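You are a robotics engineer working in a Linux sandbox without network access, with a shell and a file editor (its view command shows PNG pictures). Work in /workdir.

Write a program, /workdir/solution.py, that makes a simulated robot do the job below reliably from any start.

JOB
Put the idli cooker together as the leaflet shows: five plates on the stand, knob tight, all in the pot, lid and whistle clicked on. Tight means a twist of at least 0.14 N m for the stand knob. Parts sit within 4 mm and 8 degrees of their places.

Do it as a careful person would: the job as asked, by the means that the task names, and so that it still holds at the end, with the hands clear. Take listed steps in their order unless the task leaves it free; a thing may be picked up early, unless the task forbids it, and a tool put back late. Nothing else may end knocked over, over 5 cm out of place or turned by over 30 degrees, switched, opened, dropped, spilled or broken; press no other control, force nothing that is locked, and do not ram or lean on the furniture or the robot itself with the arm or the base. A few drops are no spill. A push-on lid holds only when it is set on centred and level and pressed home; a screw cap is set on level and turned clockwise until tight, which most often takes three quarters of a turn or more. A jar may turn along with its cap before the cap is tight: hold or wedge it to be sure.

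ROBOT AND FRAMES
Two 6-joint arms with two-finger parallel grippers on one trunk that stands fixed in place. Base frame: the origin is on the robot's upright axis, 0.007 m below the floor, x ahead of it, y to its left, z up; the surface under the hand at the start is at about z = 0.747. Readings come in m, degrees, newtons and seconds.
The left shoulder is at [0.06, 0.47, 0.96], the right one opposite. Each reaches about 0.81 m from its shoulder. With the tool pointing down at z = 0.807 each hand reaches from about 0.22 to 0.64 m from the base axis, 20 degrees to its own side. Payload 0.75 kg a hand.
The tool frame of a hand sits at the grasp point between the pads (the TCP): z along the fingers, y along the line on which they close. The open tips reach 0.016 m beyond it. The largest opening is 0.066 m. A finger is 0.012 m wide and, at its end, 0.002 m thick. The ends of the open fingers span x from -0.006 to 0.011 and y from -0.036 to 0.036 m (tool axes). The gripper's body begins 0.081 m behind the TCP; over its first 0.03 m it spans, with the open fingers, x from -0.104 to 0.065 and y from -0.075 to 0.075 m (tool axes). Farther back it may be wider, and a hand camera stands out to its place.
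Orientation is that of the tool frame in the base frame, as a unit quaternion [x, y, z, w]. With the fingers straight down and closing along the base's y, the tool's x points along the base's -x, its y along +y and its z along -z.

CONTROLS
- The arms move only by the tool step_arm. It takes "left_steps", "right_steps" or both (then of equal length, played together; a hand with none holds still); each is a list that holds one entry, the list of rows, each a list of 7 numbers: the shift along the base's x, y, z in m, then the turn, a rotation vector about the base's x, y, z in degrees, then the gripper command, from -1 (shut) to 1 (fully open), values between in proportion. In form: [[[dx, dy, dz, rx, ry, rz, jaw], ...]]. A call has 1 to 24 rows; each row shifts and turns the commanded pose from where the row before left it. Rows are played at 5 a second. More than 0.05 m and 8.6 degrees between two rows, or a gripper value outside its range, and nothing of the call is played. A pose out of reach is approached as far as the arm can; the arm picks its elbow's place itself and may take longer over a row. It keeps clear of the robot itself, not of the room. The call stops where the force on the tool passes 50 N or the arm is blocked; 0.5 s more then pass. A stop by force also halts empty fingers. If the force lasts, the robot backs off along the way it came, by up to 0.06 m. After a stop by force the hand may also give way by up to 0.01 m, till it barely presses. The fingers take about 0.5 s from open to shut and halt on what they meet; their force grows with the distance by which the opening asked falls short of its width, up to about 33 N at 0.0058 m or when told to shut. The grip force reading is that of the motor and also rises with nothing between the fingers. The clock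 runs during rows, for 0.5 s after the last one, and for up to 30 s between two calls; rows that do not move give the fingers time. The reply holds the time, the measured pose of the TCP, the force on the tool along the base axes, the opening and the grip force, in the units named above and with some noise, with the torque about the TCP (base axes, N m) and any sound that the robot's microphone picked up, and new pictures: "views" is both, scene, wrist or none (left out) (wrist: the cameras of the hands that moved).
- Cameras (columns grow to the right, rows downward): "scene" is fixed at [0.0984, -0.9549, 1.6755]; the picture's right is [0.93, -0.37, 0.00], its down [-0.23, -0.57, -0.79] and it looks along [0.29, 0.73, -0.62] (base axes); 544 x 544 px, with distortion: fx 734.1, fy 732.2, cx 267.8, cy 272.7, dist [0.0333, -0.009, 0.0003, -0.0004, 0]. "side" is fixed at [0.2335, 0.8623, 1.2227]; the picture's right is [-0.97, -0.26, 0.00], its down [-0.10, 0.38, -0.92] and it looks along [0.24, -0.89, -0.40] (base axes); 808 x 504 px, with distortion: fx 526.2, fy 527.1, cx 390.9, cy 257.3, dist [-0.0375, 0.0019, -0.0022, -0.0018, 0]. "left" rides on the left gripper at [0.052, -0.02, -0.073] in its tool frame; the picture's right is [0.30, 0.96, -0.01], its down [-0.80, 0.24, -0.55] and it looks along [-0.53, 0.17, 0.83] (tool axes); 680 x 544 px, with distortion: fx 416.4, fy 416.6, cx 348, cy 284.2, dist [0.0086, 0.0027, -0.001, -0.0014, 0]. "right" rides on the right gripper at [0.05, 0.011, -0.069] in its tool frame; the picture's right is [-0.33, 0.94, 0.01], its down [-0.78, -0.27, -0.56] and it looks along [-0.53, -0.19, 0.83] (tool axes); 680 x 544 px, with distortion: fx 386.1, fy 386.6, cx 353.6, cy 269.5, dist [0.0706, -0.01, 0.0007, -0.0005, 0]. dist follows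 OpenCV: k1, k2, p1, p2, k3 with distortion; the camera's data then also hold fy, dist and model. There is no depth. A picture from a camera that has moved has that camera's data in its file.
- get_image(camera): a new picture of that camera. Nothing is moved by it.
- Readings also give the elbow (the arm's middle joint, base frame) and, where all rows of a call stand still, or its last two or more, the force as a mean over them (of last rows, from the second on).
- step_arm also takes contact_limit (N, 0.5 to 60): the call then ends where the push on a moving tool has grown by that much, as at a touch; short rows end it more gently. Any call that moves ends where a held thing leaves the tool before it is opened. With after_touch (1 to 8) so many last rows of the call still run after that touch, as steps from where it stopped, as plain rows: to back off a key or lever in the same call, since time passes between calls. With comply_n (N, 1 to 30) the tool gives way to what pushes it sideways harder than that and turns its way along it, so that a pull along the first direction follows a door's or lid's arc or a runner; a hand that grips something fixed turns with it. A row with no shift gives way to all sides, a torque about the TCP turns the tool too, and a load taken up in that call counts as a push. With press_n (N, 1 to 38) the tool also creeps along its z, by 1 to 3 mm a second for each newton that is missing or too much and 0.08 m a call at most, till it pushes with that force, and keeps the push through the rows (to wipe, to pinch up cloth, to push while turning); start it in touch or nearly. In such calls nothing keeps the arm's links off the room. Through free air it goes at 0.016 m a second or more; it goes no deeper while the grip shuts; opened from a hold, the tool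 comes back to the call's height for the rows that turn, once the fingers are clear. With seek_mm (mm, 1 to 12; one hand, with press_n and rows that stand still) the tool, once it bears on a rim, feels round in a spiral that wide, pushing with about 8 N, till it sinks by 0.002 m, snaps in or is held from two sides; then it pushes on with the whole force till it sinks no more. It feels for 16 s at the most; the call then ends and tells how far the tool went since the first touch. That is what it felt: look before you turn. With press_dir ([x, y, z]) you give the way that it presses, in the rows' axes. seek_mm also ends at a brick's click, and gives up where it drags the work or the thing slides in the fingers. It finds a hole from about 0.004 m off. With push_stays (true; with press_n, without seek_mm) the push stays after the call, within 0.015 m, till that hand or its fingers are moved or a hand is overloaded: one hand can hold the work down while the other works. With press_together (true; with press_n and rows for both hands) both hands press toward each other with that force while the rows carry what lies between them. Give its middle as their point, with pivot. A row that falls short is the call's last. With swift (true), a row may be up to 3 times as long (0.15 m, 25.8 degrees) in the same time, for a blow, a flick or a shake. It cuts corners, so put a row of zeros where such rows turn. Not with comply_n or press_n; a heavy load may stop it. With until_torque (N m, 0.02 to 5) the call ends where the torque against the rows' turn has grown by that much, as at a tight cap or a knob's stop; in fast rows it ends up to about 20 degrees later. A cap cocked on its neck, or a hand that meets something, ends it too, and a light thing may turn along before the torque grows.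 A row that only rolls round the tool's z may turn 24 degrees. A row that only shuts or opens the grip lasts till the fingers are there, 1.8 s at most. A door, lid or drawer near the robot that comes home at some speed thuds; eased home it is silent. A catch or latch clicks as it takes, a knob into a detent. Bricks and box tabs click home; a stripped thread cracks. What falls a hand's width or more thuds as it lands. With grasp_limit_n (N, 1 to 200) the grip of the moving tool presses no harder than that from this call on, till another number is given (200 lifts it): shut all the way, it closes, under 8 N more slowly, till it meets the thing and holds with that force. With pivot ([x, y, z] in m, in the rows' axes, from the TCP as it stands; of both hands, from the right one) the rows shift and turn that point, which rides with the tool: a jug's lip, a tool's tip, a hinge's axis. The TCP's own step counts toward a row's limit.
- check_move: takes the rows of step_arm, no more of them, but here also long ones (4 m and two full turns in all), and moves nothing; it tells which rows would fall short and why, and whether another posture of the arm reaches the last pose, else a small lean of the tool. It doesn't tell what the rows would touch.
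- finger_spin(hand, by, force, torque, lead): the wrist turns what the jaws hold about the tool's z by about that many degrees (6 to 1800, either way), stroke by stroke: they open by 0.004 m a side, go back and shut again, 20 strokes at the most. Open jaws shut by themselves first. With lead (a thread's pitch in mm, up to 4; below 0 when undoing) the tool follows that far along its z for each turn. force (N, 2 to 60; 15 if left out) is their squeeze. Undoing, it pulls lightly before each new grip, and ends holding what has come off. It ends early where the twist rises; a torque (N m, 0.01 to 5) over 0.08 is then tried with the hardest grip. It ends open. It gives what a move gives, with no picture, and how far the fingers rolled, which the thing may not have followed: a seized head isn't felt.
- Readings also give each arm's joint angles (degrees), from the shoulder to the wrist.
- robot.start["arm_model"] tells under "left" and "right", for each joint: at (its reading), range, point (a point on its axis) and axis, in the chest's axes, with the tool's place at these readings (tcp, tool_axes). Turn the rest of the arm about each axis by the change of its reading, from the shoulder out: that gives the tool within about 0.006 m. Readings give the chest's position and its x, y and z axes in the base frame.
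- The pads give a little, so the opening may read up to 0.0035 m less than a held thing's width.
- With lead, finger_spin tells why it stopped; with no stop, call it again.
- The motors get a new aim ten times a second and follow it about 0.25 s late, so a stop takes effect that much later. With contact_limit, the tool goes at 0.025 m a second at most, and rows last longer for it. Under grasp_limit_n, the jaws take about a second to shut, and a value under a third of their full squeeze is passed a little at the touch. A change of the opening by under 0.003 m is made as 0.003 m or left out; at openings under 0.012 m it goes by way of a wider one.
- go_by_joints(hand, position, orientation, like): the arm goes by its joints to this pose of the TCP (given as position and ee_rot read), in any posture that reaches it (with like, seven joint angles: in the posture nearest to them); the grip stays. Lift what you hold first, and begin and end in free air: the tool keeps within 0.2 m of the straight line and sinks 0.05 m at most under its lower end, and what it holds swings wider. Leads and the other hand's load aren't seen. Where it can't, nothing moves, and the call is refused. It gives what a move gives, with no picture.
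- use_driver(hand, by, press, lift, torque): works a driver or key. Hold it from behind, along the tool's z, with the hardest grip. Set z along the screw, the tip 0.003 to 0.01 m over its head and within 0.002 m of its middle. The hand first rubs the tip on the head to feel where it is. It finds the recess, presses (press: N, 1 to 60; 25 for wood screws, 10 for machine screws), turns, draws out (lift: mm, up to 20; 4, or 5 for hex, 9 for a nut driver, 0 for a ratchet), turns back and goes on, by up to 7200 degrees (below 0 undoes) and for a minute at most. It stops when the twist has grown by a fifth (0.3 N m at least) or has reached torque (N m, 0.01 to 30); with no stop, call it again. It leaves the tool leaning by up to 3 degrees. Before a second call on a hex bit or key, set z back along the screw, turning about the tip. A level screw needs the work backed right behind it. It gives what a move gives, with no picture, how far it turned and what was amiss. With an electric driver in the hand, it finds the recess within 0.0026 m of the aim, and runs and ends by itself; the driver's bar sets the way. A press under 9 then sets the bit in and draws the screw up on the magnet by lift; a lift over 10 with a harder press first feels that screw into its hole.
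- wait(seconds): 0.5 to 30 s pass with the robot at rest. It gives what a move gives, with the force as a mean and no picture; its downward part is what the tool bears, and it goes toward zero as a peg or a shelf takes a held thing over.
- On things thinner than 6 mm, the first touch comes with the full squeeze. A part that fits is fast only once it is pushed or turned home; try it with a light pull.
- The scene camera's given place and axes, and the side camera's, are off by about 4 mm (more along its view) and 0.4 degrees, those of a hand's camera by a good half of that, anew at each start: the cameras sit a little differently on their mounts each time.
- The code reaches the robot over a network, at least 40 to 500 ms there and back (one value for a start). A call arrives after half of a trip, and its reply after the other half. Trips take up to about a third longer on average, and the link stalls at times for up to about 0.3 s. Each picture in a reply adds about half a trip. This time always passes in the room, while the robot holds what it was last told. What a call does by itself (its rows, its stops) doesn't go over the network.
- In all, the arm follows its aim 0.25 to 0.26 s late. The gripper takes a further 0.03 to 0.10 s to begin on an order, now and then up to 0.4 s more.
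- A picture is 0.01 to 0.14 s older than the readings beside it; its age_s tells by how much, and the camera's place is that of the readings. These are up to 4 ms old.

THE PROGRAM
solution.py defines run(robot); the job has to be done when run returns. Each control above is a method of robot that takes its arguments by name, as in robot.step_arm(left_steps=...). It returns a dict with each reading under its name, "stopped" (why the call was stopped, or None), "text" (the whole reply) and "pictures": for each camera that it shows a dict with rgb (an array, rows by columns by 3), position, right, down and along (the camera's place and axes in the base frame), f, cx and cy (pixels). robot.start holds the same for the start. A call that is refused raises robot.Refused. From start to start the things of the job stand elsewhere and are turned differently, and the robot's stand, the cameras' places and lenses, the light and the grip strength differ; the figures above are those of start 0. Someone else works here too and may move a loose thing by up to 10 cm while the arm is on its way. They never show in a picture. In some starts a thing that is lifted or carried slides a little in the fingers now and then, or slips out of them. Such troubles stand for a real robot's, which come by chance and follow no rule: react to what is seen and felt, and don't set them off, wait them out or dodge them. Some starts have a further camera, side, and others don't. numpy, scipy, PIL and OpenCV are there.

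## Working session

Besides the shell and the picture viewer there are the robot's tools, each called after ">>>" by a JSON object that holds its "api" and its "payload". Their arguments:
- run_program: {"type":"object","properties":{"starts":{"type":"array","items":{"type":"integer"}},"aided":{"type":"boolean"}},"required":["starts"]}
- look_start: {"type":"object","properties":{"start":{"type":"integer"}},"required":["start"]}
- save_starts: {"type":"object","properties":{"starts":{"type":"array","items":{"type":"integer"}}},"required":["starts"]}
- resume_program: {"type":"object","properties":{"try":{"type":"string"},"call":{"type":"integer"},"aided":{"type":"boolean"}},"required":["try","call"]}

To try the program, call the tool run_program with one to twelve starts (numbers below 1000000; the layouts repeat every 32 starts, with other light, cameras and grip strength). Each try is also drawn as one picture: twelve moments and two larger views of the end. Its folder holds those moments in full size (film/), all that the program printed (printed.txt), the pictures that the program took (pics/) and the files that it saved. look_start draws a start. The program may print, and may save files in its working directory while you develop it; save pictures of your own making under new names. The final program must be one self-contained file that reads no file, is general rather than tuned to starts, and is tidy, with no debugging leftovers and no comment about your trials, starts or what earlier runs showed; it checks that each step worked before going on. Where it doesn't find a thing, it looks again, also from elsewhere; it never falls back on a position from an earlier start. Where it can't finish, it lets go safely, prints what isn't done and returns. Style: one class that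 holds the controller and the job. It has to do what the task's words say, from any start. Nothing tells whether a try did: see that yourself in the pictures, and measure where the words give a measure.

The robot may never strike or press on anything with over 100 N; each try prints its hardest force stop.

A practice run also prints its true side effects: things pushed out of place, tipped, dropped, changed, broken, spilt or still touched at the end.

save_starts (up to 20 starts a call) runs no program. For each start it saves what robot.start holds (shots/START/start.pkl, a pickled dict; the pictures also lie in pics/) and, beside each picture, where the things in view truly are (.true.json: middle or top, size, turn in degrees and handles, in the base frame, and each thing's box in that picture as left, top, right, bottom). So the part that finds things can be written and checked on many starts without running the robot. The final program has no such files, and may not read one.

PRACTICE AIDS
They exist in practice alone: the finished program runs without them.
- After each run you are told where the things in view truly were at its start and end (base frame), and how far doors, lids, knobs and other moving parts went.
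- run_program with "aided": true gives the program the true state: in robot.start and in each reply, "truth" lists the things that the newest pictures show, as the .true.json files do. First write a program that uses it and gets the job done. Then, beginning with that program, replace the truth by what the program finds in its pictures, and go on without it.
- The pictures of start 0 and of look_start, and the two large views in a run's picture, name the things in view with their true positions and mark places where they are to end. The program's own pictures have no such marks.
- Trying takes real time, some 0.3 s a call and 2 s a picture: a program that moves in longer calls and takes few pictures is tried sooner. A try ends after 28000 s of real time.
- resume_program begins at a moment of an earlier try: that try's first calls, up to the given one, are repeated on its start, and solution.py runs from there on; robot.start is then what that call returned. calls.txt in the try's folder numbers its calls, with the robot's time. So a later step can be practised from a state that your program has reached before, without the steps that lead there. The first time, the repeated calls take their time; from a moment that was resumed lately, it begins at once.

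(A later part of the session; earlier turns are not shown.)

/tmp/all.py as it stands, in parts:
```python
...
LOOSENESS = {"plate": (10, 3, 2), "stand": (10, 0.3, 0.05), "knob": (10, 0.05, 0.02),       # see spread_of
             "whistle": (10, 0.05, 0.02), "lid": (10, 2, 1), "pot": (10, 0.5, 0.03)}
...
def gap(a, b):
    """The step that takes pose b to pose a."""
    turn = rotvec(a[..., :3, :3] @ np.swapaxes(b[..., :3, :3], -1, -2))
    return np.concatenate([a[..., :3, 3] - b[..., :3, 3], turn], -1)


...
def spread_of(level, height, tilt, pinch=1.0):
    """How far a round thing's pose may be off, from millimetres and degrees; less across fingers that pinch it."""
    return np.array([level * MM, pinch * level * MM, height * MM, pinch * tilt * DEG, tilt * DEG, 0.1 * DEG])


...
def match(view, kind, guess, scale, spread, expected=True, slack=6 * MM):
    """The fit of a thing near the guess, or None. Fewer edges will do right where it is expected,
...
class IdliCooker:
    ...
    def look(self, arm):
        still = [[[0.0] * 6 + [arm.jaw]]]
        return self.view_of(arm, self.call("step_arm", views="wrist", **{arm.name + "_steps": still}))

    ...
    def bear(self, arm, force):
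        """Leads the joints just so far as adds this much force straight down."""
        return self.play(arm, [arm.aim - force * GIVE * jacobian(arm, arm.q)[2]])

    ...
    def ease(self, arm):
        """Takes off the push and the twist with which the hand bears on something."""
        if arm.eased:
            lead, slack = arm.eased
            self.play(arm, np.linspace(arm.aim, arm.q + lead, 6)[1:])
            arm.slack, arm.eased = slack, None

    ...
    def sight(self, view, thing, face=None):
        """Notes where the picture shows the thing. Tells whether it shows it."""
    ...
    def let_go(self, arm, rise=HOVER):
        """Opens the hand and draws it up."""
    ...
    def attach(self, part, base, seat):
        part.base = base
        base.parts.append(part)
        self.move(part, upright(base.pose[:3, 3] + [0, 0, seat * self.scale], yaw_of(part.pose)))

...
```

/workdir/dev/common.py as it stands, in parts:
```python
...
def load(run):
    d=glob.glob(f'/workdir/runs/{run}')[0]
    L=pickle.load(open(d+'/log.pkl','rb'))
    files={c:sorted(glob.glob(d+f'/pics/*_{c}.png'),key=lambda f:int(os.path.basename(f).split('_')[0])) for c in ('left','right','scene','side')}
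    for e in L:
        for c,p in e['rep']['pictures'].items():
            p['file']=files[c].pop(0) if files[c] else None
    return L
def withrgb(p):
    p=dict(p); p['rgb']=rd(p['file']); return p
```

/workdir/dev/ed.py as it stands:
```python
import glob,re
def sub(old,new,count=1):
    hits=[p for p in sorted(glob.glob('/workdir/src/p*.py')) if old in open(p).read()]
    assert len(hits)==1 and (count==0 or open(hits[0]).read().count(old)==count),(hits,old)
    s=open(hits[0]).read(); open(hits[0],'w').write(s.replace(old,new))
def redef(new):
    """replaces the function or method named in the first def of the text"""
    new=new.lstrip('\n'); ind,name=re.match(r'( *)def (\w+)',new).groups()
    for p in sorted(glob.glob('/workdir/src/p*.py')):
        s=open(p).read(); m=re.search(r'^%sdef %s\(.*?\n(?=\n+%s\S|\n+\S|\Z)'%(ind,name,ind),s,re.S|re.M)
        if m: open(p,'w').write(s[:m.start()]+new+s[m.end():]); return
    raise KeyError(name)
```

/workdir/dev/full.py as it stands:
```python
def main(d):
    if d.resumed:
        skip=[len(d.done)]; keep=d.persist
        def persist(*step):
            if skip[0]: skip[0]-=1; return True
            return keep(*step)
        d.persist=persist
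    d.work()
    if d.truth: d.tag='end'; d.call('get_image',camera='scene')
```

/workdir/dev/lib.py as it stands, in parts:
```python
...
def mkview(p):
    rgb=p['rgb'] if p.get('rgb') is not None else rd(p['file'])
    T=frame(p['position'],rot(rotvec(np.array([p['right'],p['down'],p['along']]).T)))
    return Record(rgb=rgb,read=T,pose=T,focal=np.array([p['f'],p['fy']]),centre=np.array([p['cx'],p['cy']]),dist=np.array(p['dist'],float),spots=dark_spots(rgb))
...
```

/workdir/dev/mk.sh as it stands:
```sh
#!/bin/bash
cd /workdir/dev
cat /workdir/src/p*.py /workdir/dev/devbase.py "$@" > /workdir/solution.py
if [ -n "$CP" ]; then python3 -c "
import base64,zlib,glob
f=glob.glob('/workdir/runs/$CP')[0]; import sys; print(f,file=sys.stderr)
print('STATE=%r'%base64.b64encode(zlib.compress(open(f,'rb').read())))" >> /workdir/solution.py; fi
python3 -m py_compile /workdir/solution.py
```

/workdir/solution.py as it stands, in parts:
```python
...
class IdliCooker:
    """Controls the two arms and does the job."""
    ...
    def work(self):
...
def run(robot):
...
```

```bash
cd /workdir/dev; cat > e_tmp.py <<'EOF'
from ed import *
redef('''
    def leave_on(self, base, seat):
        """Lets go of the held part, first taking the weight off the fingertips, which would drag it."""
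        arm, part = self.left, self.left.held
        self.ease(arm)
        self.bear(arm, -np.clip(arm.push + 2, 0, 12))
        self.let_go(arm)
        self.attach(part, base, seat)
        self.sight(self.look(arm), self.pot)
''')
EOF
python3 e_tmp.py; ls ../runs/041_start87/cp_step9* ; CP=041_start87/cp_step9* ./mk.sh full.py
```

```text
../runs/041_start87/cp_step9_746.pkl/workdir/runs/041_start87/cp_step9_746.pkl
```

>>> {"api": "resume_program", "payload": {"try": "041_start87", "call": 746, "aided": true}}

```text
start 87: the program ran to its end; ended at 1603 s after 144 calls; force stops 0; side effects: none; picture: runs/042_start87/film.png
truly, at the start (base frame, m): idli pot middle [0.581, -0.214, 0.824], turned -75.0 degrees; idli stand middle [0.456, 0.013, 0.815], turned 54.0 degrees; idli plate middle [0.402, 0.169, 0.765], turned 81.0 degrees; idli plate middle [0.347, 0.398, 0.764], turned -125.0 degrees; idli plate middle [0.571, 0.201, 0.765], turned 169.0 degrees; idli plate middle [0.523, 0.359, 0.765], turned -157.0 degrees; idli plate middle [0.574, 0.049, 0.765], turned -104.0 degrees; stand knob middle [0.316, -0.017, 0.761], turned 62.0 degrees; idli pot lid middle [0.386, -0.253, 0.774], turned 48.0 degrees; whistle middle [0.318, 0.126, 0.76], turned -22.0 degrees; green board middle [0.477, 0.085, 0.744], turned -88.0 degrees; yellow sweet box right front ear middle [0.569, -0.374, 0.74], turned to -0.0 degrees (shut 90.0, open 0.0); mango sweet middle [0.734, -0.214, 0.784], turned -88.0 degrees; mango sweet middle [0.736, -0.149, 0.784], turned 94.0 degrees; yellow sweet box inner wall middle [0.681, -0.321, 0.74], turned to 0.0 degrees (shut 90.0, open 0.0); yellow sweet box wall top middle [0.682, -0.347, 0.74], turned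 to -0.0 degrees (shut 90.0, open 0.0)
truly, at the end (base frame, m): idli pot middle [0.356, 0.175, 0.824], turned -58.0 degrees; idli stand middle [0.357, 0.175, 0.819], turned -80.0 degrees; idli plate middle [0.357, 0.175, 0.837], turned -59.0 degrees; idli plate middle [0.357, 0.175, 0.857], turned 1.0 degrees; idli plate middle [0.357, 0.175, 0.818], turned -119.0 degrees; idli plate middle [0.357, 0.176, 0.798], turned -178.0 degrees; idli plate middle [0.357, 0.176, 0.779], turned 121.0 degrees; stand knob middle [0.357, 0.175, 0.882], turned 75.0 degrees; idli pot lid middle [0.356, 0.175, 0.914], turned 78.0 degrees; whistle middle [0.356, 0.175, 0.937], turned -8.0 degrees; yellow sweet box right side middle [0.572, -0.476, 0.74], turned to 0.0 degrees (shut 90.0, open 0.0); yellow sweet box right front ear middle [0.569, -0.374, 0.74], turned to -0.0 degrees (shut 90.0, open 0.0); yellow sweet box right back ear middle [0.576, -0.574, 0.74], turned to 0.0 degrees (shut 90.0, open 0.0)
truly, parts that move: yellow sweet box right front ear turns from 90 (shut) to 0 (open) degrees: -0 at the start, -0 to -0 on the way, -0 at the end; yellow sweet box inner wall turns from 90 (shut) to 0 (open) degrees: 0 at the start, 0 to 0 on the way, 0 at the end; yellow sweet box wall top turns from 90 (shut) to 0 (open) degrees: -0 at the start, -0 to -0 on the way, -0 at the end; yellow sweet box right side turns from 90 (shut) to 0 (open) degrees: 0 at the start, 0 to 0 on the way, 0 at the end; yellow sweet box front wall turns from 90 (shut) to 0 (open) degrees: -0 at the start, -0 to -0 on the way, -0 at the end; yellow sweet box right back ear turns from 90 (shut) to 0 (open) degrees: 0 at the start, 0 to 0 on the way, 0 at the end
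The idli cooker is put together.
```

```bash
cd /workdir/dev; python3 - <<'EOF'
from lib import *
L=load('042_start87')
K=[k for k,e in enumerate(L) if 'leave_on' in e['tag'] or 'let_go' in e['tag'] or e['tag'].endswith('click_on/ease') or e['tag']=='click_on']
for k in K: r=L[k]['rep']; print(k,L[k]['tag'][-20:],r.get('left_ft_force'),r.get('left_position'),r.get('left_width'))
EOF
grep -n "RAISE\|misturns\|turn_plate" ../runs/041_start88/out.txt ../runs/041_start83/out.txt | cut -d: -f3- | cut -c1-150; sed -n '/def sight_rims/,/def screwing_pose/p' ../src/p5_job.py
```

```text
46 put_down/let_go/ease [-11.2, -0.1, -6.9] [0.3335, 0.4682, 1.0559] 0.066
47 hift/put_down/let_go [-10.4, 0.0, -6.8] [0.3335, 0.4682, 1.0559] 0.066
48 hift/put_down/let_go [-10.4, 0.4, -6.1] [0.3335, 0.4682, 1.0559] 0.066
49 hift/put_down/let_go [-10.7, 0.5, -6.7] [0.3335, 0.4682, 1.056] 0.066
90 click_on/ease [-8.4, 10.7, -1.6] [0.3577, 0.173, 0.931] 0.0233
91 click_on [-9.1, 10.1, -1.2] [0.3577, 0.173, 0.931] 0.0233
92 click_on/let_go [0.2, 0.5, 2.2] [0.3584, 0.171, 0.9311] 0.0464
93 click_on/let_go [1.9, -0.2, -8.8] [0.3592, 0.1724, 0.9806] 0.0464
94 click_on/let_go [3.4, -4.5, -6.0] [0.3589, 0.1723, 0.982] 0.066
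95 click_on [3.3, -3.6, -5.7] [0.3589, 0.1723, 0.982] 0.066
137 click_on/ease [4.9, -4.9, 11.5] [0.361, 0.1718, 0.9492] 0.0165
138 click_on [0.0, -1.1, 0.2] [0.361, 0.1718, 0.9492] 0.0165
139 click_on/let_go [5.1, -3.8, 0.8] [0.3617, 0.1721, 0.9489] 0.0396
140 click_on/let_go [-0.2, -0.9, -7.9] [0.3608, 0.1737, 0.9955] 0.0396
141 click_on/let_go [1.0, -0.2, -7.8] [0.3606, 0.1738, 0.9964] 0.0656
142 click_on [-0.1, -0.8, -9.3] [0.3606, 0.1738, 0.9964] 0.0656
[445 t785]  misturns 
[457 t817]  turn_plate plate 2 -0.2932
[475 t852] RAISE stagger_plates  : a plate had turned on the stand
[480 t864]  misturns 
[492 t896]  turn_plate plate 2 -0.1257
[511 t931] RAISE stagger_plates  : a plate had turned on the stand
[516 t943]  misturns 
[528 t976]  turn_plate plate 4 0.1257
[540 t1004] RAISE stagger_plates  : a plate had turned on the stand
[545 t1017]  misturns 
[954 t1614]   RAISE take left lid <0.1 -0.1 40.4 y-60 t10.0> : the lid slipped out of the fingers
[386 t696]  misturns 
[397 t723]  turn_plate plate 4 0.1885
[410 t752] RAISE stagger_plates  : a plate had turned on the stand
[417 t769]  misturns 
[428 t796]  turn_plate plate 4 -0.1885
[443 t828]  turn_plate plate 1 -0.1257
[459 t858] RAISE stagger_plates  : a plate had turned on the stand
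[465 t874]  misturns 
    def sight_rims(self, view):
        """The top plate's pose by the rims of all five in a picture from the side."""
        top = self.stack[-1].pose
        fit = refine(view, "stack", top, top, self.scale, spread_of(5, 3, 1), 5 * MM)
        if not fit or fit.share < LEAST_SHARE["stack"]:
            raise self.astray(self.stand, "isn't where it was")
        return fit.pose

    def misturns(self):
        """By how much the second to the fifth plate are each turned from their place on the one below."""
        self.locate(self.left, self.stand)
        scores = np.tile(-abs(CUP_TURNS) / 10, (4, 1))
        places = [upright([0, 0, -n * PLATE_STEP * self.scale], -n * STAGGER) for n in (4, 3, 2, 1)]
        for turn in (-70, -25, 25, 70):
            view = self.look_at(self.left, self.stack[0].pose[:3, 3], 0.22, turn * DEG, 40 * DEG, lowest=0.05)
            if view:
                top = self.sight_rims(view)
                scores += [cup_scores(view, top @ place, self.scale) for place in places]
        return wrap(np.diff(np.r_[CUP_TURNS[scores.argmax(1)], 0]), 2 * STAGGER)

    def turn_plate(self, plate, angle):
        """Strokes the plate's rim with the fingertips, which turns it and those on it by the angle.
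        The stroke spirals inward to stay in touch, as the stand gives way."""
        def beside(heading, tilt, along, off=2 * MM):
            axes, radius = hand_axes(heading, tilt), PLATE_RADIUS * (self.scale - along / 2) + off
            tip = rot(np.multiply.outer(heading + np.sign(angle) * along - angle / 2, [0, 0, 1])) @ [-radius, 0, 7 * MM]
            return frame(middle + tip - axes @ FINGERTIP, axes)

        self.locate(self.left, self.stand)
        arm, top, middle = self.left, self.stack[-1].pose, plate.pose[:3, 3]
        stroke, above = np.linspace(-7 * DEG, abs(angle), 12), top[2, 3] - middle[2] + 0.03
        ways = np.array(list(product(TURNS, TILTS[4:])))
        costs = sum(self.grip_costs(arm, self.stand, frame([0, 0, height]), beside(*ways.T, along, 0.02), FULL_OPENING)
                    for height, along in product((0, above), stroke[[0, -1]]))
        if costs.min() == np.inf:
            return
        at = partial(beside, *ways[costs.argmin()])
        self.travel(arm, raised(at(stroke[0], 0.02), above))
        middle = middle + gap(self.sight_rims(self.look(arm)), top)[:3]
        self.set_opening(arm, 0)
        self.straight(arm, at(stroke[0], 0.02), 0.04)
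        self.settle(arm, at(stroke[0]))
        self.trace(arm, np.array([at(along) for along in stroke]), 0.015)
        self.straight(arm, at(stroke[-1], 0.02), 0.03)
        self.straight(arm, raised(at(stroke[-1], 0.02), above), 0.04)
        self.set_opening(arm, FULL_OPENING)

    def stagger_plates(self):
        """Looks in between the plates, and turns those back whose cups aren't midway between the ones below."""
        wrong = [(plate, angle) for plate, angle in zip(self.stack[1:], self.misturns()) if abs(angle) > 5.5 * DEG]
        for plate, angle in wrong:
            self.turn_plate(plate, np.clip(-1.2 * angle, -30 * DEG, 30 * DEG))
        if wrong:
            raise RuntimeError("a plate had turned on the stand")

    def screwing_pose(self):
```

```bash
cd /workdir/dev; cat > final.sh <<'EOF'
#!/bin/bash
cd /workdir
( cat src/p*.py; printf '\n\ndef run(robot):\n    IdliCooker(robot).work()\n' ) > solution.py
python3 -m py_compile solution.py; wc -l solution.py; md5sum solution.py
EOF
chmod +x final.sh; ./final.sh; sed -n '/def persist/,$p' ../solution.py; cat stag.py; python3 -m pyflakes ../solution.py 2>&1 | head
```

```text
1963 solution.py
4a7d8c4330e09072e528fbbb935d45ce  solution.py
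    def persist(self, *actions):
        """Tries the actions till they are done, recovering from setbacks. Tells whether they were done."""
        for _ in range(9):
            try:
                for action in (self.recover, *actions):
                    action()
                return True
            except (RuntimeError, self.robot.Refused) as setback:
                print(f"Setback: {setback}.")
        return False

    def work(self):
        steps = [("finding the parts", self.survey),
                 *((f"plate {count} on the stand", partial(self.thread_plate, count)) for count in range(1, 6)),
                 ("plates staggered", self.stagger_plates),
                 ("knob tight", self.screw_knob),
                 ("all in the pot", self.fill_pot),
                 ("lid clicked on", lambda: self.click_on(self.lid, self.pot, RIM, LID_SEAT, self.stack[-1])),
                 ("whistle clicked on", lambda: self.click_on(self.whistle, self.lid, PIN_TOP, WHISTLE_SEAT, self.lid))]
        undone, stuck = [], False
        for what, step in steps:
            if stuck or not self.persist(self.review, step):
                undone.append(what)
                stuck = stuck or step != self.stagger_plates
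        self.strays.clear()
        for arm in self.arms:
            self.persist(partial(self.park, arm))
        print(f"Not done: {', '.join(undone)}." if undone else "The idli cooker is put together.")


def run(robot):
    IdliCooker(robot).work()
from common import *
import sys,re
def w(a,p=360): return (a+p/2)%p-p/2
for run in sys.argv[1:]:
    L=load(run.replace('s','_start')); last=None; lk=0; print(run)
    for k,e in enumerate(L):
        T=e['rep'].get('truth') or []
        st=[t for t in T if t['name']=='idli stand']
        if not st: continue
        P=sorted([t for t in T if t['name']=='idli plate' and np.hypot(*(np.array(t['centre'])-st[0]['centre'])[:2])<.012 and t['centre'][2]<st[0]['centre'][2]+.046],key=lambda t:t['centre'][2])
        y=[int(w(b['yaw']-a['yaw'])) for a,b in zip(P,P[1:])]
        if last is not None and any(abs(a-b)>2 for a,b in zip(y,last[0])): print('  ',lk,last,'->',k,e['tag'][-40:],y,[int(t['yaw']) for t in st+P])
        last=(y,[int(t['yaw']) for t in st+P]); lk=k
python3.13: No module named pyflakes
```

>>> {"api": "run_program", "payload": {"starts": [89,90,91]}}

```text
start 89: the program ran to its end; ended at 2378 s after 1247 calls; force stops 0; side effects: none; picture: runs/043_start89/film.png
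truly, at the start (base frame, m): idli pot middle [0.571, -0.068, 0.831], turned -91.0 degrees; idli stand middle [0.446, 0.074, 0.821], turned -136.0 degrees; idli plate middle [0.415, 0.238, 0.769], turned 94.0 degrees; idli plate middle [0.419, 0.397, 0.769], turned 107.0 degrees; idli plate middle [0.585, 0.231, 0.769], turned 164.0 degrees; idli plate middle [0.596, 0.415, 0.769], turned -147.0 degrees; idli plate middle [0.613, 0.075, 0.769], turned -132.0 degrees; stand knob middle [0.314, 0.183, 0.765], turned -98.0 degrees; idli pot lid middle [0.401, -0.066, 0.779], turned -35.0 degrees; whistle middle [0.304, 0.089, 0.764], turned 148.0 degrees; green board middle [0.489, 0.14, 0.748], turned -94.0 degrees
truly, at the end (base frame, m): idli pot middle [0.367, 0.144, 0.831], turned -61.0 degrees; idli stand middle [0.366, 0.146, 0.825], turned -93.0 degrees; idli plate middle [0.366, 0.146, 0.865], turned 0.0 degrees; idli plate middle [0.366, 0.147, 0.784], turned 119.0 degrees; idli plate middle [0.366, 0.146, 0.824], turned -117.0 degrees; idli plate middle [0.366, 0.146, 0.845], turned -58.0 degrees; idli plate middle [0.366, 0.145, 0.804], turned -178.0 degrees; stand knob middle [0.366, 0.146, 0.892], turned 75.0 degrees; idli pot lid middle [0.367, 0.144, 0.925], turned -20.0 degrees; whistle middle [0.367, 0.144, 0.95], turned 160.0 degrees; yellow sweet box right back ear middle [0.516, -0.526, 0.743], turned to 0.0 degrees (shut 90.0, open 0.0); yellow sweet box right side middle [0.523, -0.428, 0.743], turned to 0.0 degrees (shut 90.0, open 0.0); yellow sweet box right front ear middle [0.531, -0.326, 0.743], turned to -0.0 degrees (shut 90.0, open 0.0); yellow sweet box right lid wing middle [0.519, -0.624, 0.743], turned to 0.0 degrees (shut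 90.0, open 0.0); yellow sweet box back wall middle [0.63, -0.535, 0.743], turned to -0.0 degrees (shut 90.0, open 0.0); yellow sweet box middle [0.637, -0.436, 0.743], turned 176.0 degrees
truly, parts that move: yellow sweet box right side turns from 90 (shut) to 0 (open) degrees: 0 at the start, 0 to 0 on the way, 0 at the end; yellow sweet box right back ear turns from 90 (shut) to 0 (open) degrees: 0 at the start, 0 to 0 on the way, 0 at the end; yellow sweet box right front ear turns from 90 (shut) to 0 (open) degrees: -0 at the start, -0 to -0 on the way, -0 at the end; yellow sweet box right lid wing turns from 90 (shut) to 0 (open) degrees: 0 at the start, 0 to 0 on the way, 0 at the end; yellow sweet box back wall turns from 90 (shut) to 0 (open) degrees: -0 at the start, -0 to -0 on the way, -0 at the end; yellow sweet box inner wall turns from 90 (shut) to 0 (open) degrees: 0 at the start, 0 to 0 on the way, 0 at the end; yellow sweet box wall top turns from 90 (shut) to 0 (open) degrees: -0 at the start, -0 to -0 on the way, -0 at the end; yellow sweet box front wall turns from 90 (shut) to 0 (open) degrees: -0 at the start, -0 to -0 on the way, -0 at the end
Setback: the plate slipped out of the fingers.
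Setback: a plate had turned on the stand.
Setback: a plate had turned on the stand.
Setback: a plate had turned on the stand.
Setback: a plate had turned on the stand.
Setback: a plate had turned on the stand.
Setback: a plate had turned on the stand.
Setback: a plate had turned on the stand.
Setback: a plate had turned on the stand.
The idli cooker is put together.

start 90: the program ran to its end; ended at 1581 s after 932 calls; force stops 0; side effects: none; picture: runs/043_start90/film.png
truly, at the start (base frame, m): idli pot middle [0.546, -0.084, 0.829], turned -83.0 degrees; idli stand middle [0.441, 0.073, 0.82], turned 71.0 degrees; idli plate middle [0.355, 0.218, 0.77], turned -95.0 degrees; idli plate middle [0.309, 0.406, 0.77], turned -11.0 degrees; idli plate middle [0.518, 0.259, 0.77], turned 174.0 degrees; idli plate middle [0.536, 0.403, 0.77], turned -6.0 degrees; idli plate middle [0.568, 0.117, 0.77], turned 129.0 degrees; stand knob middle [0.309, 0.059, 0.766], turned 46.0 degrees; idli pot lid middle [0.381, -0.136, 0.779], turned -124.0 degrees; whistle middle [0.386, -0.018, 0.765], turned 141.0 degrees; green board middle [0.458, 0.135, 0.749], turned -86.0 degrees
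truly, at the end (base frame, m): idli pot middle [0.344, 0.129, 0.829], turned -65.0 degrees; idli stand middle [0.343, 0.13, 0.824], turned 34.0 degrees; idli plate middle [0.342, 0.129, 0.843], turned -66.0 degrees; idli plate middle [0.342, 0.129, 0.863], turned -6.0 degrees; idli plate middle [0.343, 0.13, 0.784], turned 115.0 degrees; idli plate middle [0.342, 0.129, 0.823], turned -126.0 degrees; idli plate middle [0.343, 0.129, 0.803], turned 175.0 degrees; stand knob middle [0.343, 0.13, 0.889], turned -174.0 degrees; idli pot lid middle [0.344, 0.129, 0.921], turned -108.0 degrees; whistle middle [0.344, 0.129, 0.944], turned 141.0 degrees; yellow sweet box right side middle [0.573, -0.422, 0.745], turned to 0.0 degrees (shut 90.0, open 0.0); yellow sweet box right back ear middle [0.58, -0.52, 0.745], turned to 0.0 degrees (shut 90.0, open 0.0); yellow sweet box right front ear middle [0.566, -0.32, 0.745], turned to -0.0 degrees (shut 90.0, open 0.0); yellow sweet box right lid wing middle [0.597, -0.617, 0.745], turned to 0.0 degrees (shut 90.0, open 0.0)
truly, parts that move: yellow sweet box right side turns from 90 (shut) to 0 (open) degrees: 0 at the start, 0 to 0 on the way, 0 at the end; yellow sweet box right back ear turns from 90 (shut) to 0 (open) degrees: 0 at the start, 0 to 0 on the way, 0 at the end; yellow sweet box right front ear turns from 90 (shut) to 0 (open) degrees: -0 at the start, -0 to -0 on the way, -0 at the end; yellow sweet box right lid wing turns from 90 (shut) to 0 (open) degrees: 0 at the start, 0 to 0 on the way, 0 at the end; yellow sweet box inner wall turns from 90 (shut) to 0 (open) degrees: 0 at the start, 0 to 0 on the way, 0 at the end; yellow sweet box wall top turns from 90 (shut) to 0 (open) degrees: -0 at the start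, -0 to -0 on the way, -0 at the end; yellow sweet box front wall turns from 90 (shut) to 0 (open) degrees: -0 at the start, -0 to -0 on the way, -0 at the end
Setback: the pot slipped out of the fingers.
The idli cooker is put together.

start 91: the program ran to its end; ended at 1349 s after 820 calls; force stops 0; side effects: none; picture: runs/043_start91/film.png
truly, at the start (base frame, m): idli pot middle [0.519, -0.022, 0.826], turned -98.0 degrees; idli stand middle [0.43, 0.172, 0.817], turned -52.0 degrees; idli plate middle [0.352, 0.365, 0.764], turned 9.0 degrees; idli plate middle [0.365, 0.544, 0.757], turned 56.0 degrees; idli plate middle [0.531, 0.307, 0.764], turned 82.0 degrees; idli plate middle [0.572, 0.45, 0.764], turned 67.0 degrees; idli plate middle [0.58, 0.164, 0.764], turned 25.0 degrees; stand knob middle [0.358, 0.206, 0.759], turned 89.0 degrees; idli pot lid middle [0.343, -0.07, 0.774], turned -126.0 degrees; whistle middle [0.295, 0.058, 0.759], turned -17.0 degrees; green board middle [0.464, 0.201, 0.742], turned -93.0 degrees; yellow sweet box right front ear middle [0.514, -0.264, 0.738], turned to -0.0 degrees (shut 90.0, open 0.0); mango sweet middle [0.701, -0.056, 0.794], turned 89.0 degrees; mango sweet middle [0.693, -0.119, 0.781], turned 86.0 degrees; yellow sweet box inner wall middle [0.631, -0.222, 0.738], turned to 0.0 degrees (shut 90.0, open 0.0); idli cooker leaflet middle [0.828, 0.225, 0.869], turned -78.0 degrees
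truly, at the end (base frame, m): idli pot middle [0.361, 0.143, 0.826], turned -79.0 degrees; idli stand middle [0.358, 0.145, 0.821], turned 168.0 degrees; idli plate middle [0.359, 0.144, 0.862], turned 162.0 degrees; idli plate middle [0.358, 0.145, 0.841], turned 102.0 degrees; idli plate middle [0.358, 0.144, 0.779], turned -78.0 degrees; idli plate middle [0.358, 0.145, 0.82], turned 41.0 degrees; idli plate middle [0.358, 0.145, 0.799], turned -19.0 degrees; stand knob middle [0.358, 0.145, 0.889], turned 158.0 degrees; idli pot lid middle [0.361, 0.143, 0.923], turned -96.0 degrees; whistle middle [0.361, 0.143, 0.948], turned 13.0 degrees; yellow sweet box right back ear middle [0.504, -0.464, 0.738], turned to 0.0 degrees (shut 90.0, open 0.0); yellow sweet box right side middle [0.509, -0.366, 0.738], turned to 0.0 degrees (shut 90.0, open 0.0); yellow sweet box right lid wing middle [0.508, -0.562, 0.738], turned to 0.0 degrees (shut 90.0, open 0.0); yellow sweet box right front ear middle [0.514, -0.264, 0.738], turned to -0.0 degrees (shut 90.0, open 0.0); green board middle [0.464, 0.201, 0.742], turned -93.0 degrees; yellow sweet box back wall middle [0.617, -0.471, 0.738], turned to -0.0 degrees (shut 90.0, open 0.0)
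truly, parts that move: yellow sweet box right front ear turns from 90 (shut) to 0 (open) degrees: -0 at the start, -0 to -0 on the way, -0 at the end; yellow sweet box inner wall turns from 90 (shut) to 0 (open) degrees: 0 at the start, 0 to 0 on the way, 0 at the end; yellow sweet box right back ear turns from 90 (shut) to 0 (open) degrees: 0 at the start, 0 to 0 on the way, 0 at the end; yellow sweet box right side turns from 90 (shut) to 0 (open) degrees: 0 at the start, 0 to 0 on the way, 0 at the end; yellow sweet box right lid wing turns from 90 (shut) to 0 (open) degrees: 0 at the start, 0 to 0 on the way, 0 at the end; yellow sweet box back wall turns from 90 (shut) to 0 (open) degrees: -0 at the start, -0 to -0 on the way, -0 at the end; yellow sweet box wall top turns from 90 (shut) to 0 (open) degrees: -0 at the start, -0 to -0 on the way, -0 at the end; yellow sweet box front wall turns from 90 (shut) to 0 (open) degrees: -0 at the start, -0 to -0 on the way, -0 at the end
The idli cooker is put together.
```

```bash
cd /workdir/dev; ./mk.sh full.py; cat devbase.py | head -90
```

```text
import pickle, traceback, time, sys
def brief(x):
    if isinstance(x,Record):
        if hasattr(x,'rgb'): return 'view%d'%getattr(x,'k',-1)
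        if hasattr(x,'cost'): return brief((x.cost,x.grip,x.pose,x.arm))
        if hasattr(x,'share'): return 'fit(%s n%d sh%.2f)'%(brief(x.pose),x.count,x.share)
        return getattr(x,'name','rec')
    if isinstance(x,np.ndarray):
        if x.shape==(4,4): return '<%.1f %.1f %.1f y%.0f t%.1f>'%(*(x[:3,3]*1e3),yaw_of(x if x[2,2]>0 else x@frame(mat=TOOL_DOWN))/DEG,np.arccos(min(1,abs(x[2,2])))/DEG)
        return 'arr%s'%(x.shape,) if x.size>6 else str(x.round(4).tolist())
    if isinstance(x,(float,np.floating)): return '%.4g'%x
    if isinstance(x,(tuple,list)): return '('+' '.join(map(brief,x))+')'
    return str(x)[:40]
class Dev(IdliCooker):
    def __init__(s, robot):
        s.LOG=[]; s.tag='start'; s.out=open('out.txt','w'); s.truth={}; s.now=0; s.depth=[]
        np.set_printoptions(precision=1,suppress=True,linewidth=200)
        s.rec('start',{},robot.start)
        super().__init__(robot)
    def say(s,*a): print('[%d t%.0f]'%(len(s.LOG)-1,s.now)+' '*len(s.depth),*a,file=s.out); s.out.flush()
    def rec(s,name,kw,rep):
        d=dict(rep); d['pictures']={k:{a:(b if a!='rgb' else None) for a,b in v.items()} for k,v in rep.get('pictures',{}).items()}
        s.now=rep.get('time',s.now)
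        if rep.get('truth'): s.truth=rep['truth']
        s.LOG.append(dict(name=name,kw=kw,rep=d,tag='/'.join(s.depth) or s.tag))
        if hasattr(s,'arms'): s.LOG[-1]['aim']={a.name:(a.aim.copy(),a.slack.copy()) for a in s.arms}
        std=('stopped','text','time','truth','pictures','chest','arm_model','taken','stops so far')
        for k,v in rep.items():
            if not k.startswith(std+('left_','right_')) and 'joints allow' not in k: s.say('   !!',k,':',v)
        if rep.get('stopped'): s.say('   STOP',rep['stopped'])
    def call(s,control,**kw):
        rep=super().call(control,**kw); s.rec(control,kw,rep); return rep
    def view_of(s,arm,reply):
        v=super().view_of(arm,reply); v.k=len(s.LOG)-1
        s.LOG[-1].setdefault('state',{})[arm.name]=dict(pose=v.pose,faults=arm.faults.copy(),scale=s.scale,board=s.board,tool=s.tool(arm),
            things={t.name:None if t.pose is None else t.pose.copy() for t in s.things},held=arm.held and arm.held.name,grip=getattr(arm,'grip',None),outline=s.outline)
        return v
    def persist(s,*step):
        s.save('step%d'%len(s.__dict__.setdefault('done',[]))); r=super().persist(*step); s.done.append(r); return r
    def save(s,name):
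        st={k:v for k,v in s.__dict__.items() if k not in ('robot','LOG','out','views') and not callable(v)}
        pickle.dump(st,open('cp_%s_%d.pkl'%(name,len(s.LOG)-1),'wb'))
def _wrap(name,loud):
    f=getattr(Dev,name,None)
    if f is None: return
    def g(s,*a,**k):
        head=name+' '+' '.join(map(brief,a))
        if loud: s.say(head)
        s.depth.append(name)
        try: r=f(s,*a,**k)
        except (RuntimeError,s.robot.Refused) as e:
            s.depth.pop()
            if not getattr(e,'told',0): s.say('RAISE',head,':',e); e.told=1
            raise
        s.depth.pop(); extra=''
        if name in('lower','press','settle','roll','ease','set_opening'): extra=' at %s F%.1f T%.2f w%.1f'%(brief(s.tool(a[0])),a[0].push,a[0].twist,a[0].opening*1e3)
        if name=='sight': extra=' '+brief(a[1].pose)
        if name in('check_grip','grasp'): extra=' grip '+brief(inv(a[0].grip))+' w%.1f'%(a[0].opening*1e3)
        if name=='survey': extra=' scale %.4f board %.4f '%(s.scale,s.board)+' '.join(t.name+brief(t.pose) for t in s.things)
        if not loud or r is not None or extra: s.say(('' if loud else head),'->',brief(r),extra)
        return r
    setattr(Dev,name,g)
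for n in 'misturns turn_plate stagger_plates review survey search locate grasp take let_go put_down shift bring fetch take_upright line_up aim make_room thread_plate threaded start_knob tighten_knob twist_tight end_stroke bring_pot fill_pot click_on press_home unload'.split(): _wrap(n,True)
for n in 'sight check_grip lower press settle roll ease travel plan_shift plan_fit'.split(): _wrap(n,False)
def run(robot):
    if 'STATE' in globals():
        import base64,zlib
        d=Dev.__new__(Dev); d.__dict__.update(pickle.loads(zlib.decompress(base64.b64decode(STATE))))
        d.robot=robot; d.LOG=[]; d.views=[]; d.out=open('out.txt','w'); d.resumed=True; d.rec('start',{},robot.start)
        np.set_printoptions(precision=1,suppress=True,linewidth=200)
    else: d=Dev(robot); d.resumed=False
    try: main(d)
    except Exception: d.say(traceback.format_exc()); print(traceback.format_exc()[-400:])
    finally: d.say('cpu %.0f'%time.process_time()); pickle.dump(d.LOG,open('log.pkl','wb')); d.out.close()
KIND={'idli plate':'plate','idli stand':'stand','stand knob':'knob','whistle':'whistle','idli pot lid':'lid','idli pot':'pot'}
```

>>> {"api": "run_program", "payload": {"starts": [89,91], "aided": true}}

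```text
start 89: the program ran to its end; ended at 1703 s after 959 calls; force stops 0; side effects: none; picture: runs/044_start89/film.png
truly, at the start (base frame, m): idli pot middle [0.571, -0.068, 0.831], turned -91.0 degrees; idli stand middle [0.446, 0.074, 0.821], turned -136.0 degrees; idli plate middle [0.415, 0.238, 0.769], turned 94.0 degrees; idli plate middle [0.419, 0.397, 0.769], turned 107.0 degrees; idli plate middle [0.585, 0.231, 0.769], turned 164.0 degrees; idli plate middle [0.596, 0.415, 0.769], turned -147.0 degrees; idli plate middle [0.613, 0.075, 0.769], turned -132.0 degrees; stand knob middle [0.314, 0.183, 0.765], turned -98.0 degrees; idli pot lid middle [0.401, -0.066, 0.779], turned -35.0 degrees; whistle middle [0.304, 0.089, 0.764], turned 148.0 degrees; green board middle [0.489, 0.14, 0.748], turned -94.0 degrees
truly, at the end (base frame, m): idli pot middle [0.368, 0.145, 0.831], turned -62.0 degrees; idli stand middle [0.368, 0.146, 0.825], turned -97.0 degrees; idli plate middle [0.368, 0.146, 0.865], turned 0.0 degrees; idli plate middle [0.369, 0.146, 0.784], turned 113.0 degrees; idli plate middle [0.368, 0.146, 0.824], turned -121.0 degrees; idli plate middle [0.368, 0.146, 0.845], turned -61.0 degrees; idli plate middle [0.368, 0.146, 0.804], turned 177.0 degrees; stand knob middle [0.368, 0.146, 0.892], turned 79.0 degrees; idli pot lid middle [0.368, 0.145, 0.925], turned -18.0 degrees; whistle middle [0.368, 0.145, 0.95], turned 161.0 degrees; yellow sweet box right back ear middle [0.516, -0.526, 0.743], turned to 0.0 degrees (shut 90.0, open 0.0); yellow sweet box right side middle [0.523, -0.428, 0.743], turned to 0.0 degrees (shut 90.0, open 0.0); yellow sweet box right front ear middle [0.531, -0.326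, 0.743], turned to -0.0 degrees (shut 90.0, open 0.0); yellow sweet box right lid wing middle [0.519, -0.624, 0.743], turned to 0.0 degrees (shut 90.0, open 0.0); yellow sweet box back wall middle [0.63, -0.535, 0.743], turned to -0.0 degrees (shut 90.0, open 0.0); yellow sweet box middle [0.637, -0.436, 0.743], turned 176.0 degrees
truly, parts that move: yellow sweet box right side turns from 90 (shut) to 0 (open) degrees: 0 at the start, 0 to 0 on the way, 0 at the end; yellow sweet box right back ear turns from 90 (shut) to 0 (open) degrees: 0 at the start, 0 to 0 on the way, 0 at the end; yellow sweet box right front ear turns from 90 (shut) to 0 (open) degrees: -0 at the start, -0 to -0 on the way, -0 at the end; yellow sweet box right lid wing turns from 90 (shut) to 0 (open) degrees: 0 at the start, 0 to 0 on the way, 0 at the end; yellow sweet box back wall turns from 90 (shut) to 0 (open) degrees: -0 at the start, -0 to -0 on the way, -0 at the end; yellow sweet box inner wall turns from 90 (shut) to 0 (open) degrees: 0 at the start, 0 to 0 on the way, 0 at the end; yellow sweet box wall top turns from 90 (shut) to 0 (open) degrees: -0 at the start, -0 to -0 on the way, -0 at the end; yellow sweet box front wall turns from 90 (shut) to 0 (open) degrees: -0 at the start, -0 to -0 on the way, -0 at the end
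Setback: a plate had turned on the stand.
Setback: a plate had turned on the stand.
The idli cooker is put together.

start 91: the program ran to its end; ended at 1543 s after 958 calls; force stops 0; side effects: none; picture: runs/044_start91/film.png
truly, at the start (base frame, m): idli pot middle [0.519, -0.022, 0.826], turned -98.0 degrees; idli stand middle [0.43, 0.172, 0.817], turned -52.0 degrees; idli plate middle [0.352, 0.365, 0.764], turned 9.0 degrees; idli plate middle [0.365, 0.544, 0.757], turned 56.0 degrees; idli plate middle [0.531, 0.307, 0.764], turned 82.0 degrees; idli plate middle [0.572, 0.45, 0.764], turned 67.0 degrees; idli plate middle [0.58, 0.164, 0.764], turned 25.0 degrees; stand knob middle [0.358, 0.206, 0.759], turned 89.0 degrees; idli pot lid middle [0.343, -0.07, 0.774], turned -126.0 degrees; whistle middle [0.295, 0.058, 0.759], turned -17.0 degrees; green board middle [0.464, 0.201, 0.742], turned -93.0 degrees; yellow sweet box right front ear middle [0.514, -0.264, 0.738], turned to -0.0 degrees (shut 90.0, open 0.0); mango sweet middle [0.701, -0.056, 0.794], turned 89.0 degrees; mango sweet middle [0.693, -0.119, 0.781], turned 86.0 degrees; yellow sweet box inner wall middle [0.631, -0.222, 0.738], turned to 0.0 degrees (shut 90.0, open 0.0); idli cooker leaflet middle [0.828, 0.225, 0.869], turned -78.0 degrees
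truly, at the end (base frame, m): idli pot middle [0.363, 0.138, 0.826], turned -85.0 degrees; idli stand middle [0.363, 0.14, 0.821], turned 162.0 degrees; idli plate middle [0.363, 0.14, 0.862], turned 155.0 degrees; idli plate middle [0.362, 0.14, 0.841], turned 95.0 degrees; idli plate middle [0.363, 0.14, 0.779], turned -85.0 degrees; idli plate middle [0.362, 0.14, 0.82], turned 35.0 degrees; idli plate middle [0.363, 0.14, 0.799], turned -25.0 degrees; stand knob middle [0.363, 0.14, 0.889], turned 154.0 degrees; idli pot lid middle [0.363, 0.138, 0.923], turned -95.0 degrees; whistle middle [0.363, 0.138, 0.948], turned 13.0 degrees; yellow sweet box right back ear middle [0.504, -0.464, 0.738], turned to 0.0 degrees (shut 90.0, open 0.0); yellow sweet box right side middle [0.509, -0.366, 0.738], turned to 0.0 degrees (shut 90.0, open 0.0); yellow sweet box right lid wing middle [0.508, -0.562, 0.738], turned to 0.0 degrees (shut 90.0, open 0.0); yellow sweet box right front ear middle [0.514, -0.264, 0.738], turned to -0.0 degrees (shut 90.0, open 0.0); yellow sweet box back wall middle [0.617, -0.471, 0.738], turned to -0.0 degrees (shut 90.0, open 0.0); green board middle [0.464, 0.201, 0.742], turned -93.0 degrees
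truly, parts that move: yellow sweet box right front ear turns from 90 (shut) to 0 (open) degrees: -0 at the start, -0 to -0 on the way, -0 at the end; yellow sweet box inner wall turns from 90 (shut) to 0 (open) degrees: 0 at the start, 0 to 0 on the way, 0 at the end; yellow sweet box right back ear turns from 90 (shut) to 0 (open) degrees: 0 at the start, 0 to 0 on the way, 0 at the end; yellow sweet box right side turns from 90 (shut) to 0 (open) degrees: 0 at the start, 0 to 0 on the way, 0 at the end; yellow sweet box right lid wing turns from 90 (shut) to 0 (open) degrees: 0 at the start, 0 to 0 on the way, 0 at the end; yellow sweet box back wall turns from 90 (shut) to 0 (open) degrees: -0 at the start, -0 to -0 on the way, -0 at the end; yellow sweet box wall top turns from 90 (shut) to 0 (open) degrees: -0 at the start, -0 to -0 on the way, -0 at the end; yellow sweet box front wall turns from 90 (shut) to 0 (open) degrees: -0 at the start, -0 to -0 on the way, -0 at the end
Setback: the plate has moved.
Setback: there is no free way for the hand.
The idli cooker is put together.
```

```bash
cd /workdir/dev; cat > t_pot2.py <<'EOF'
from lib import *
import sys
out=[]
for f in sorted(sum((glob.glob('/workdir/runs/%s*/log.pkl'%a) for a in sys.argv[1:]),[])):
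    run=f.split('/')[-2]; L=load(run)
    K=[k for k,e in enumerate(L) if e['tag']=='fill_pot' and 'state' in e and 'let_go' in L[k-1]['tag']]
    def off(k):
        d={t['name']:t for t in L[k]['rep'].get('truth') or []}
        if 'idli pot' not in d: return None
        P=[t['centre'][:2] for t in L[k]['rep']['truth'] if t['name'] in('idli stand','idli plate','stand knob')]
        return (np.mean(P,0)-d['idli pot']['centre'][:2])*1e3 if P else None
    for k in K:
        st=L[k]['state']['left']; p=L[k]['rep']['pictures']['left']
        try: v=mkview(withrgb(p))
        except Exception as e: print(run,'nopic'); continue
        v.pose=st['pose']; T=st['things']; top=max((T[n] for n in T if n.startswith('plate')),key=lambda p:p[2,3])
        rim=match(v,'pot',T['pot'],st['scale'],spread_of(*LOOSENESS['pot'])); pl=match(v,'plate',top,st['scale'],spread_of(*LOOSENESS['plate']))
        end=next(o for o in map(off,range(len(L)-1,0,-1)) if o is not None)
        if rim and pl and off(k) is not None:
            m=gap(pl.pose,rim.pose)[:2]*1e3; b=gap(T['stand'],T['pot'])[:2]*1e3; t=off(k)
            out.append((run,k,np.r_[b,m,t,end,off(k-4) if off(k-4) is not None else t]))
pickle.dump(out,open('/tmp/pot2.pkl','wb'))
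A=np.array([o[2] for o in out]); print(len(A))
for n,x in (('believed',A[:,:2]),('true',A[:,4:6]),('true-believed',A[:,4:6]-A[:,:2]),('true-meas',A[:,4:6]-A[:,2:4]),('end-true',A[:,6:8]-A[:,4:6]),('release shift',A[:,4:6]-A[:,8:])): print(n,x.mean(0),x.std(0),np.sort(norm(x,axis=1))[-5:])
EOF
python3 t_pot2.py 026 027 028 029 030 031 032 034 041 044
```

```text
Traceback (most recent call last):
  File "/workdir/dev/t_pot2.py", line 17, in <module>
    rim=match(v,'pot',T['pot'],st['scale'],spread_of(*LOOSENESS['pot'])); pl=match(v,'plate',top,st['scale'],spread_of(*LOOSENESS['plate']))
  File "/tmp/all.py", line 540, in match
    fits = [refine(view, kind, start, guess, scale, spread, slack) for start in starts]
            ~~~~~~^^^^^^^^^^^^^^^^^^^^^^^^^^^^^^^^^^^^^^^^^^^^^^^^
  File "/tmp/all.py", line 523, in refine
    marks, in_sight = outline_marks(view, pose, OUTLINES[kind], scale, reach)
                      ~~~~~~~~~~~~~^^^^^^^^^^^^^^^^^^^^^^^^^^^^^^^^^^^^^^^^^^
  File "/tmp/all.py", line 488, in outline_marks
    keep = sample(view.clear, lines).all(1)
                  ^^^^^^^^^^
AttributeError: 'types.SimpleNamespace' object has no attribute 'clear'
```

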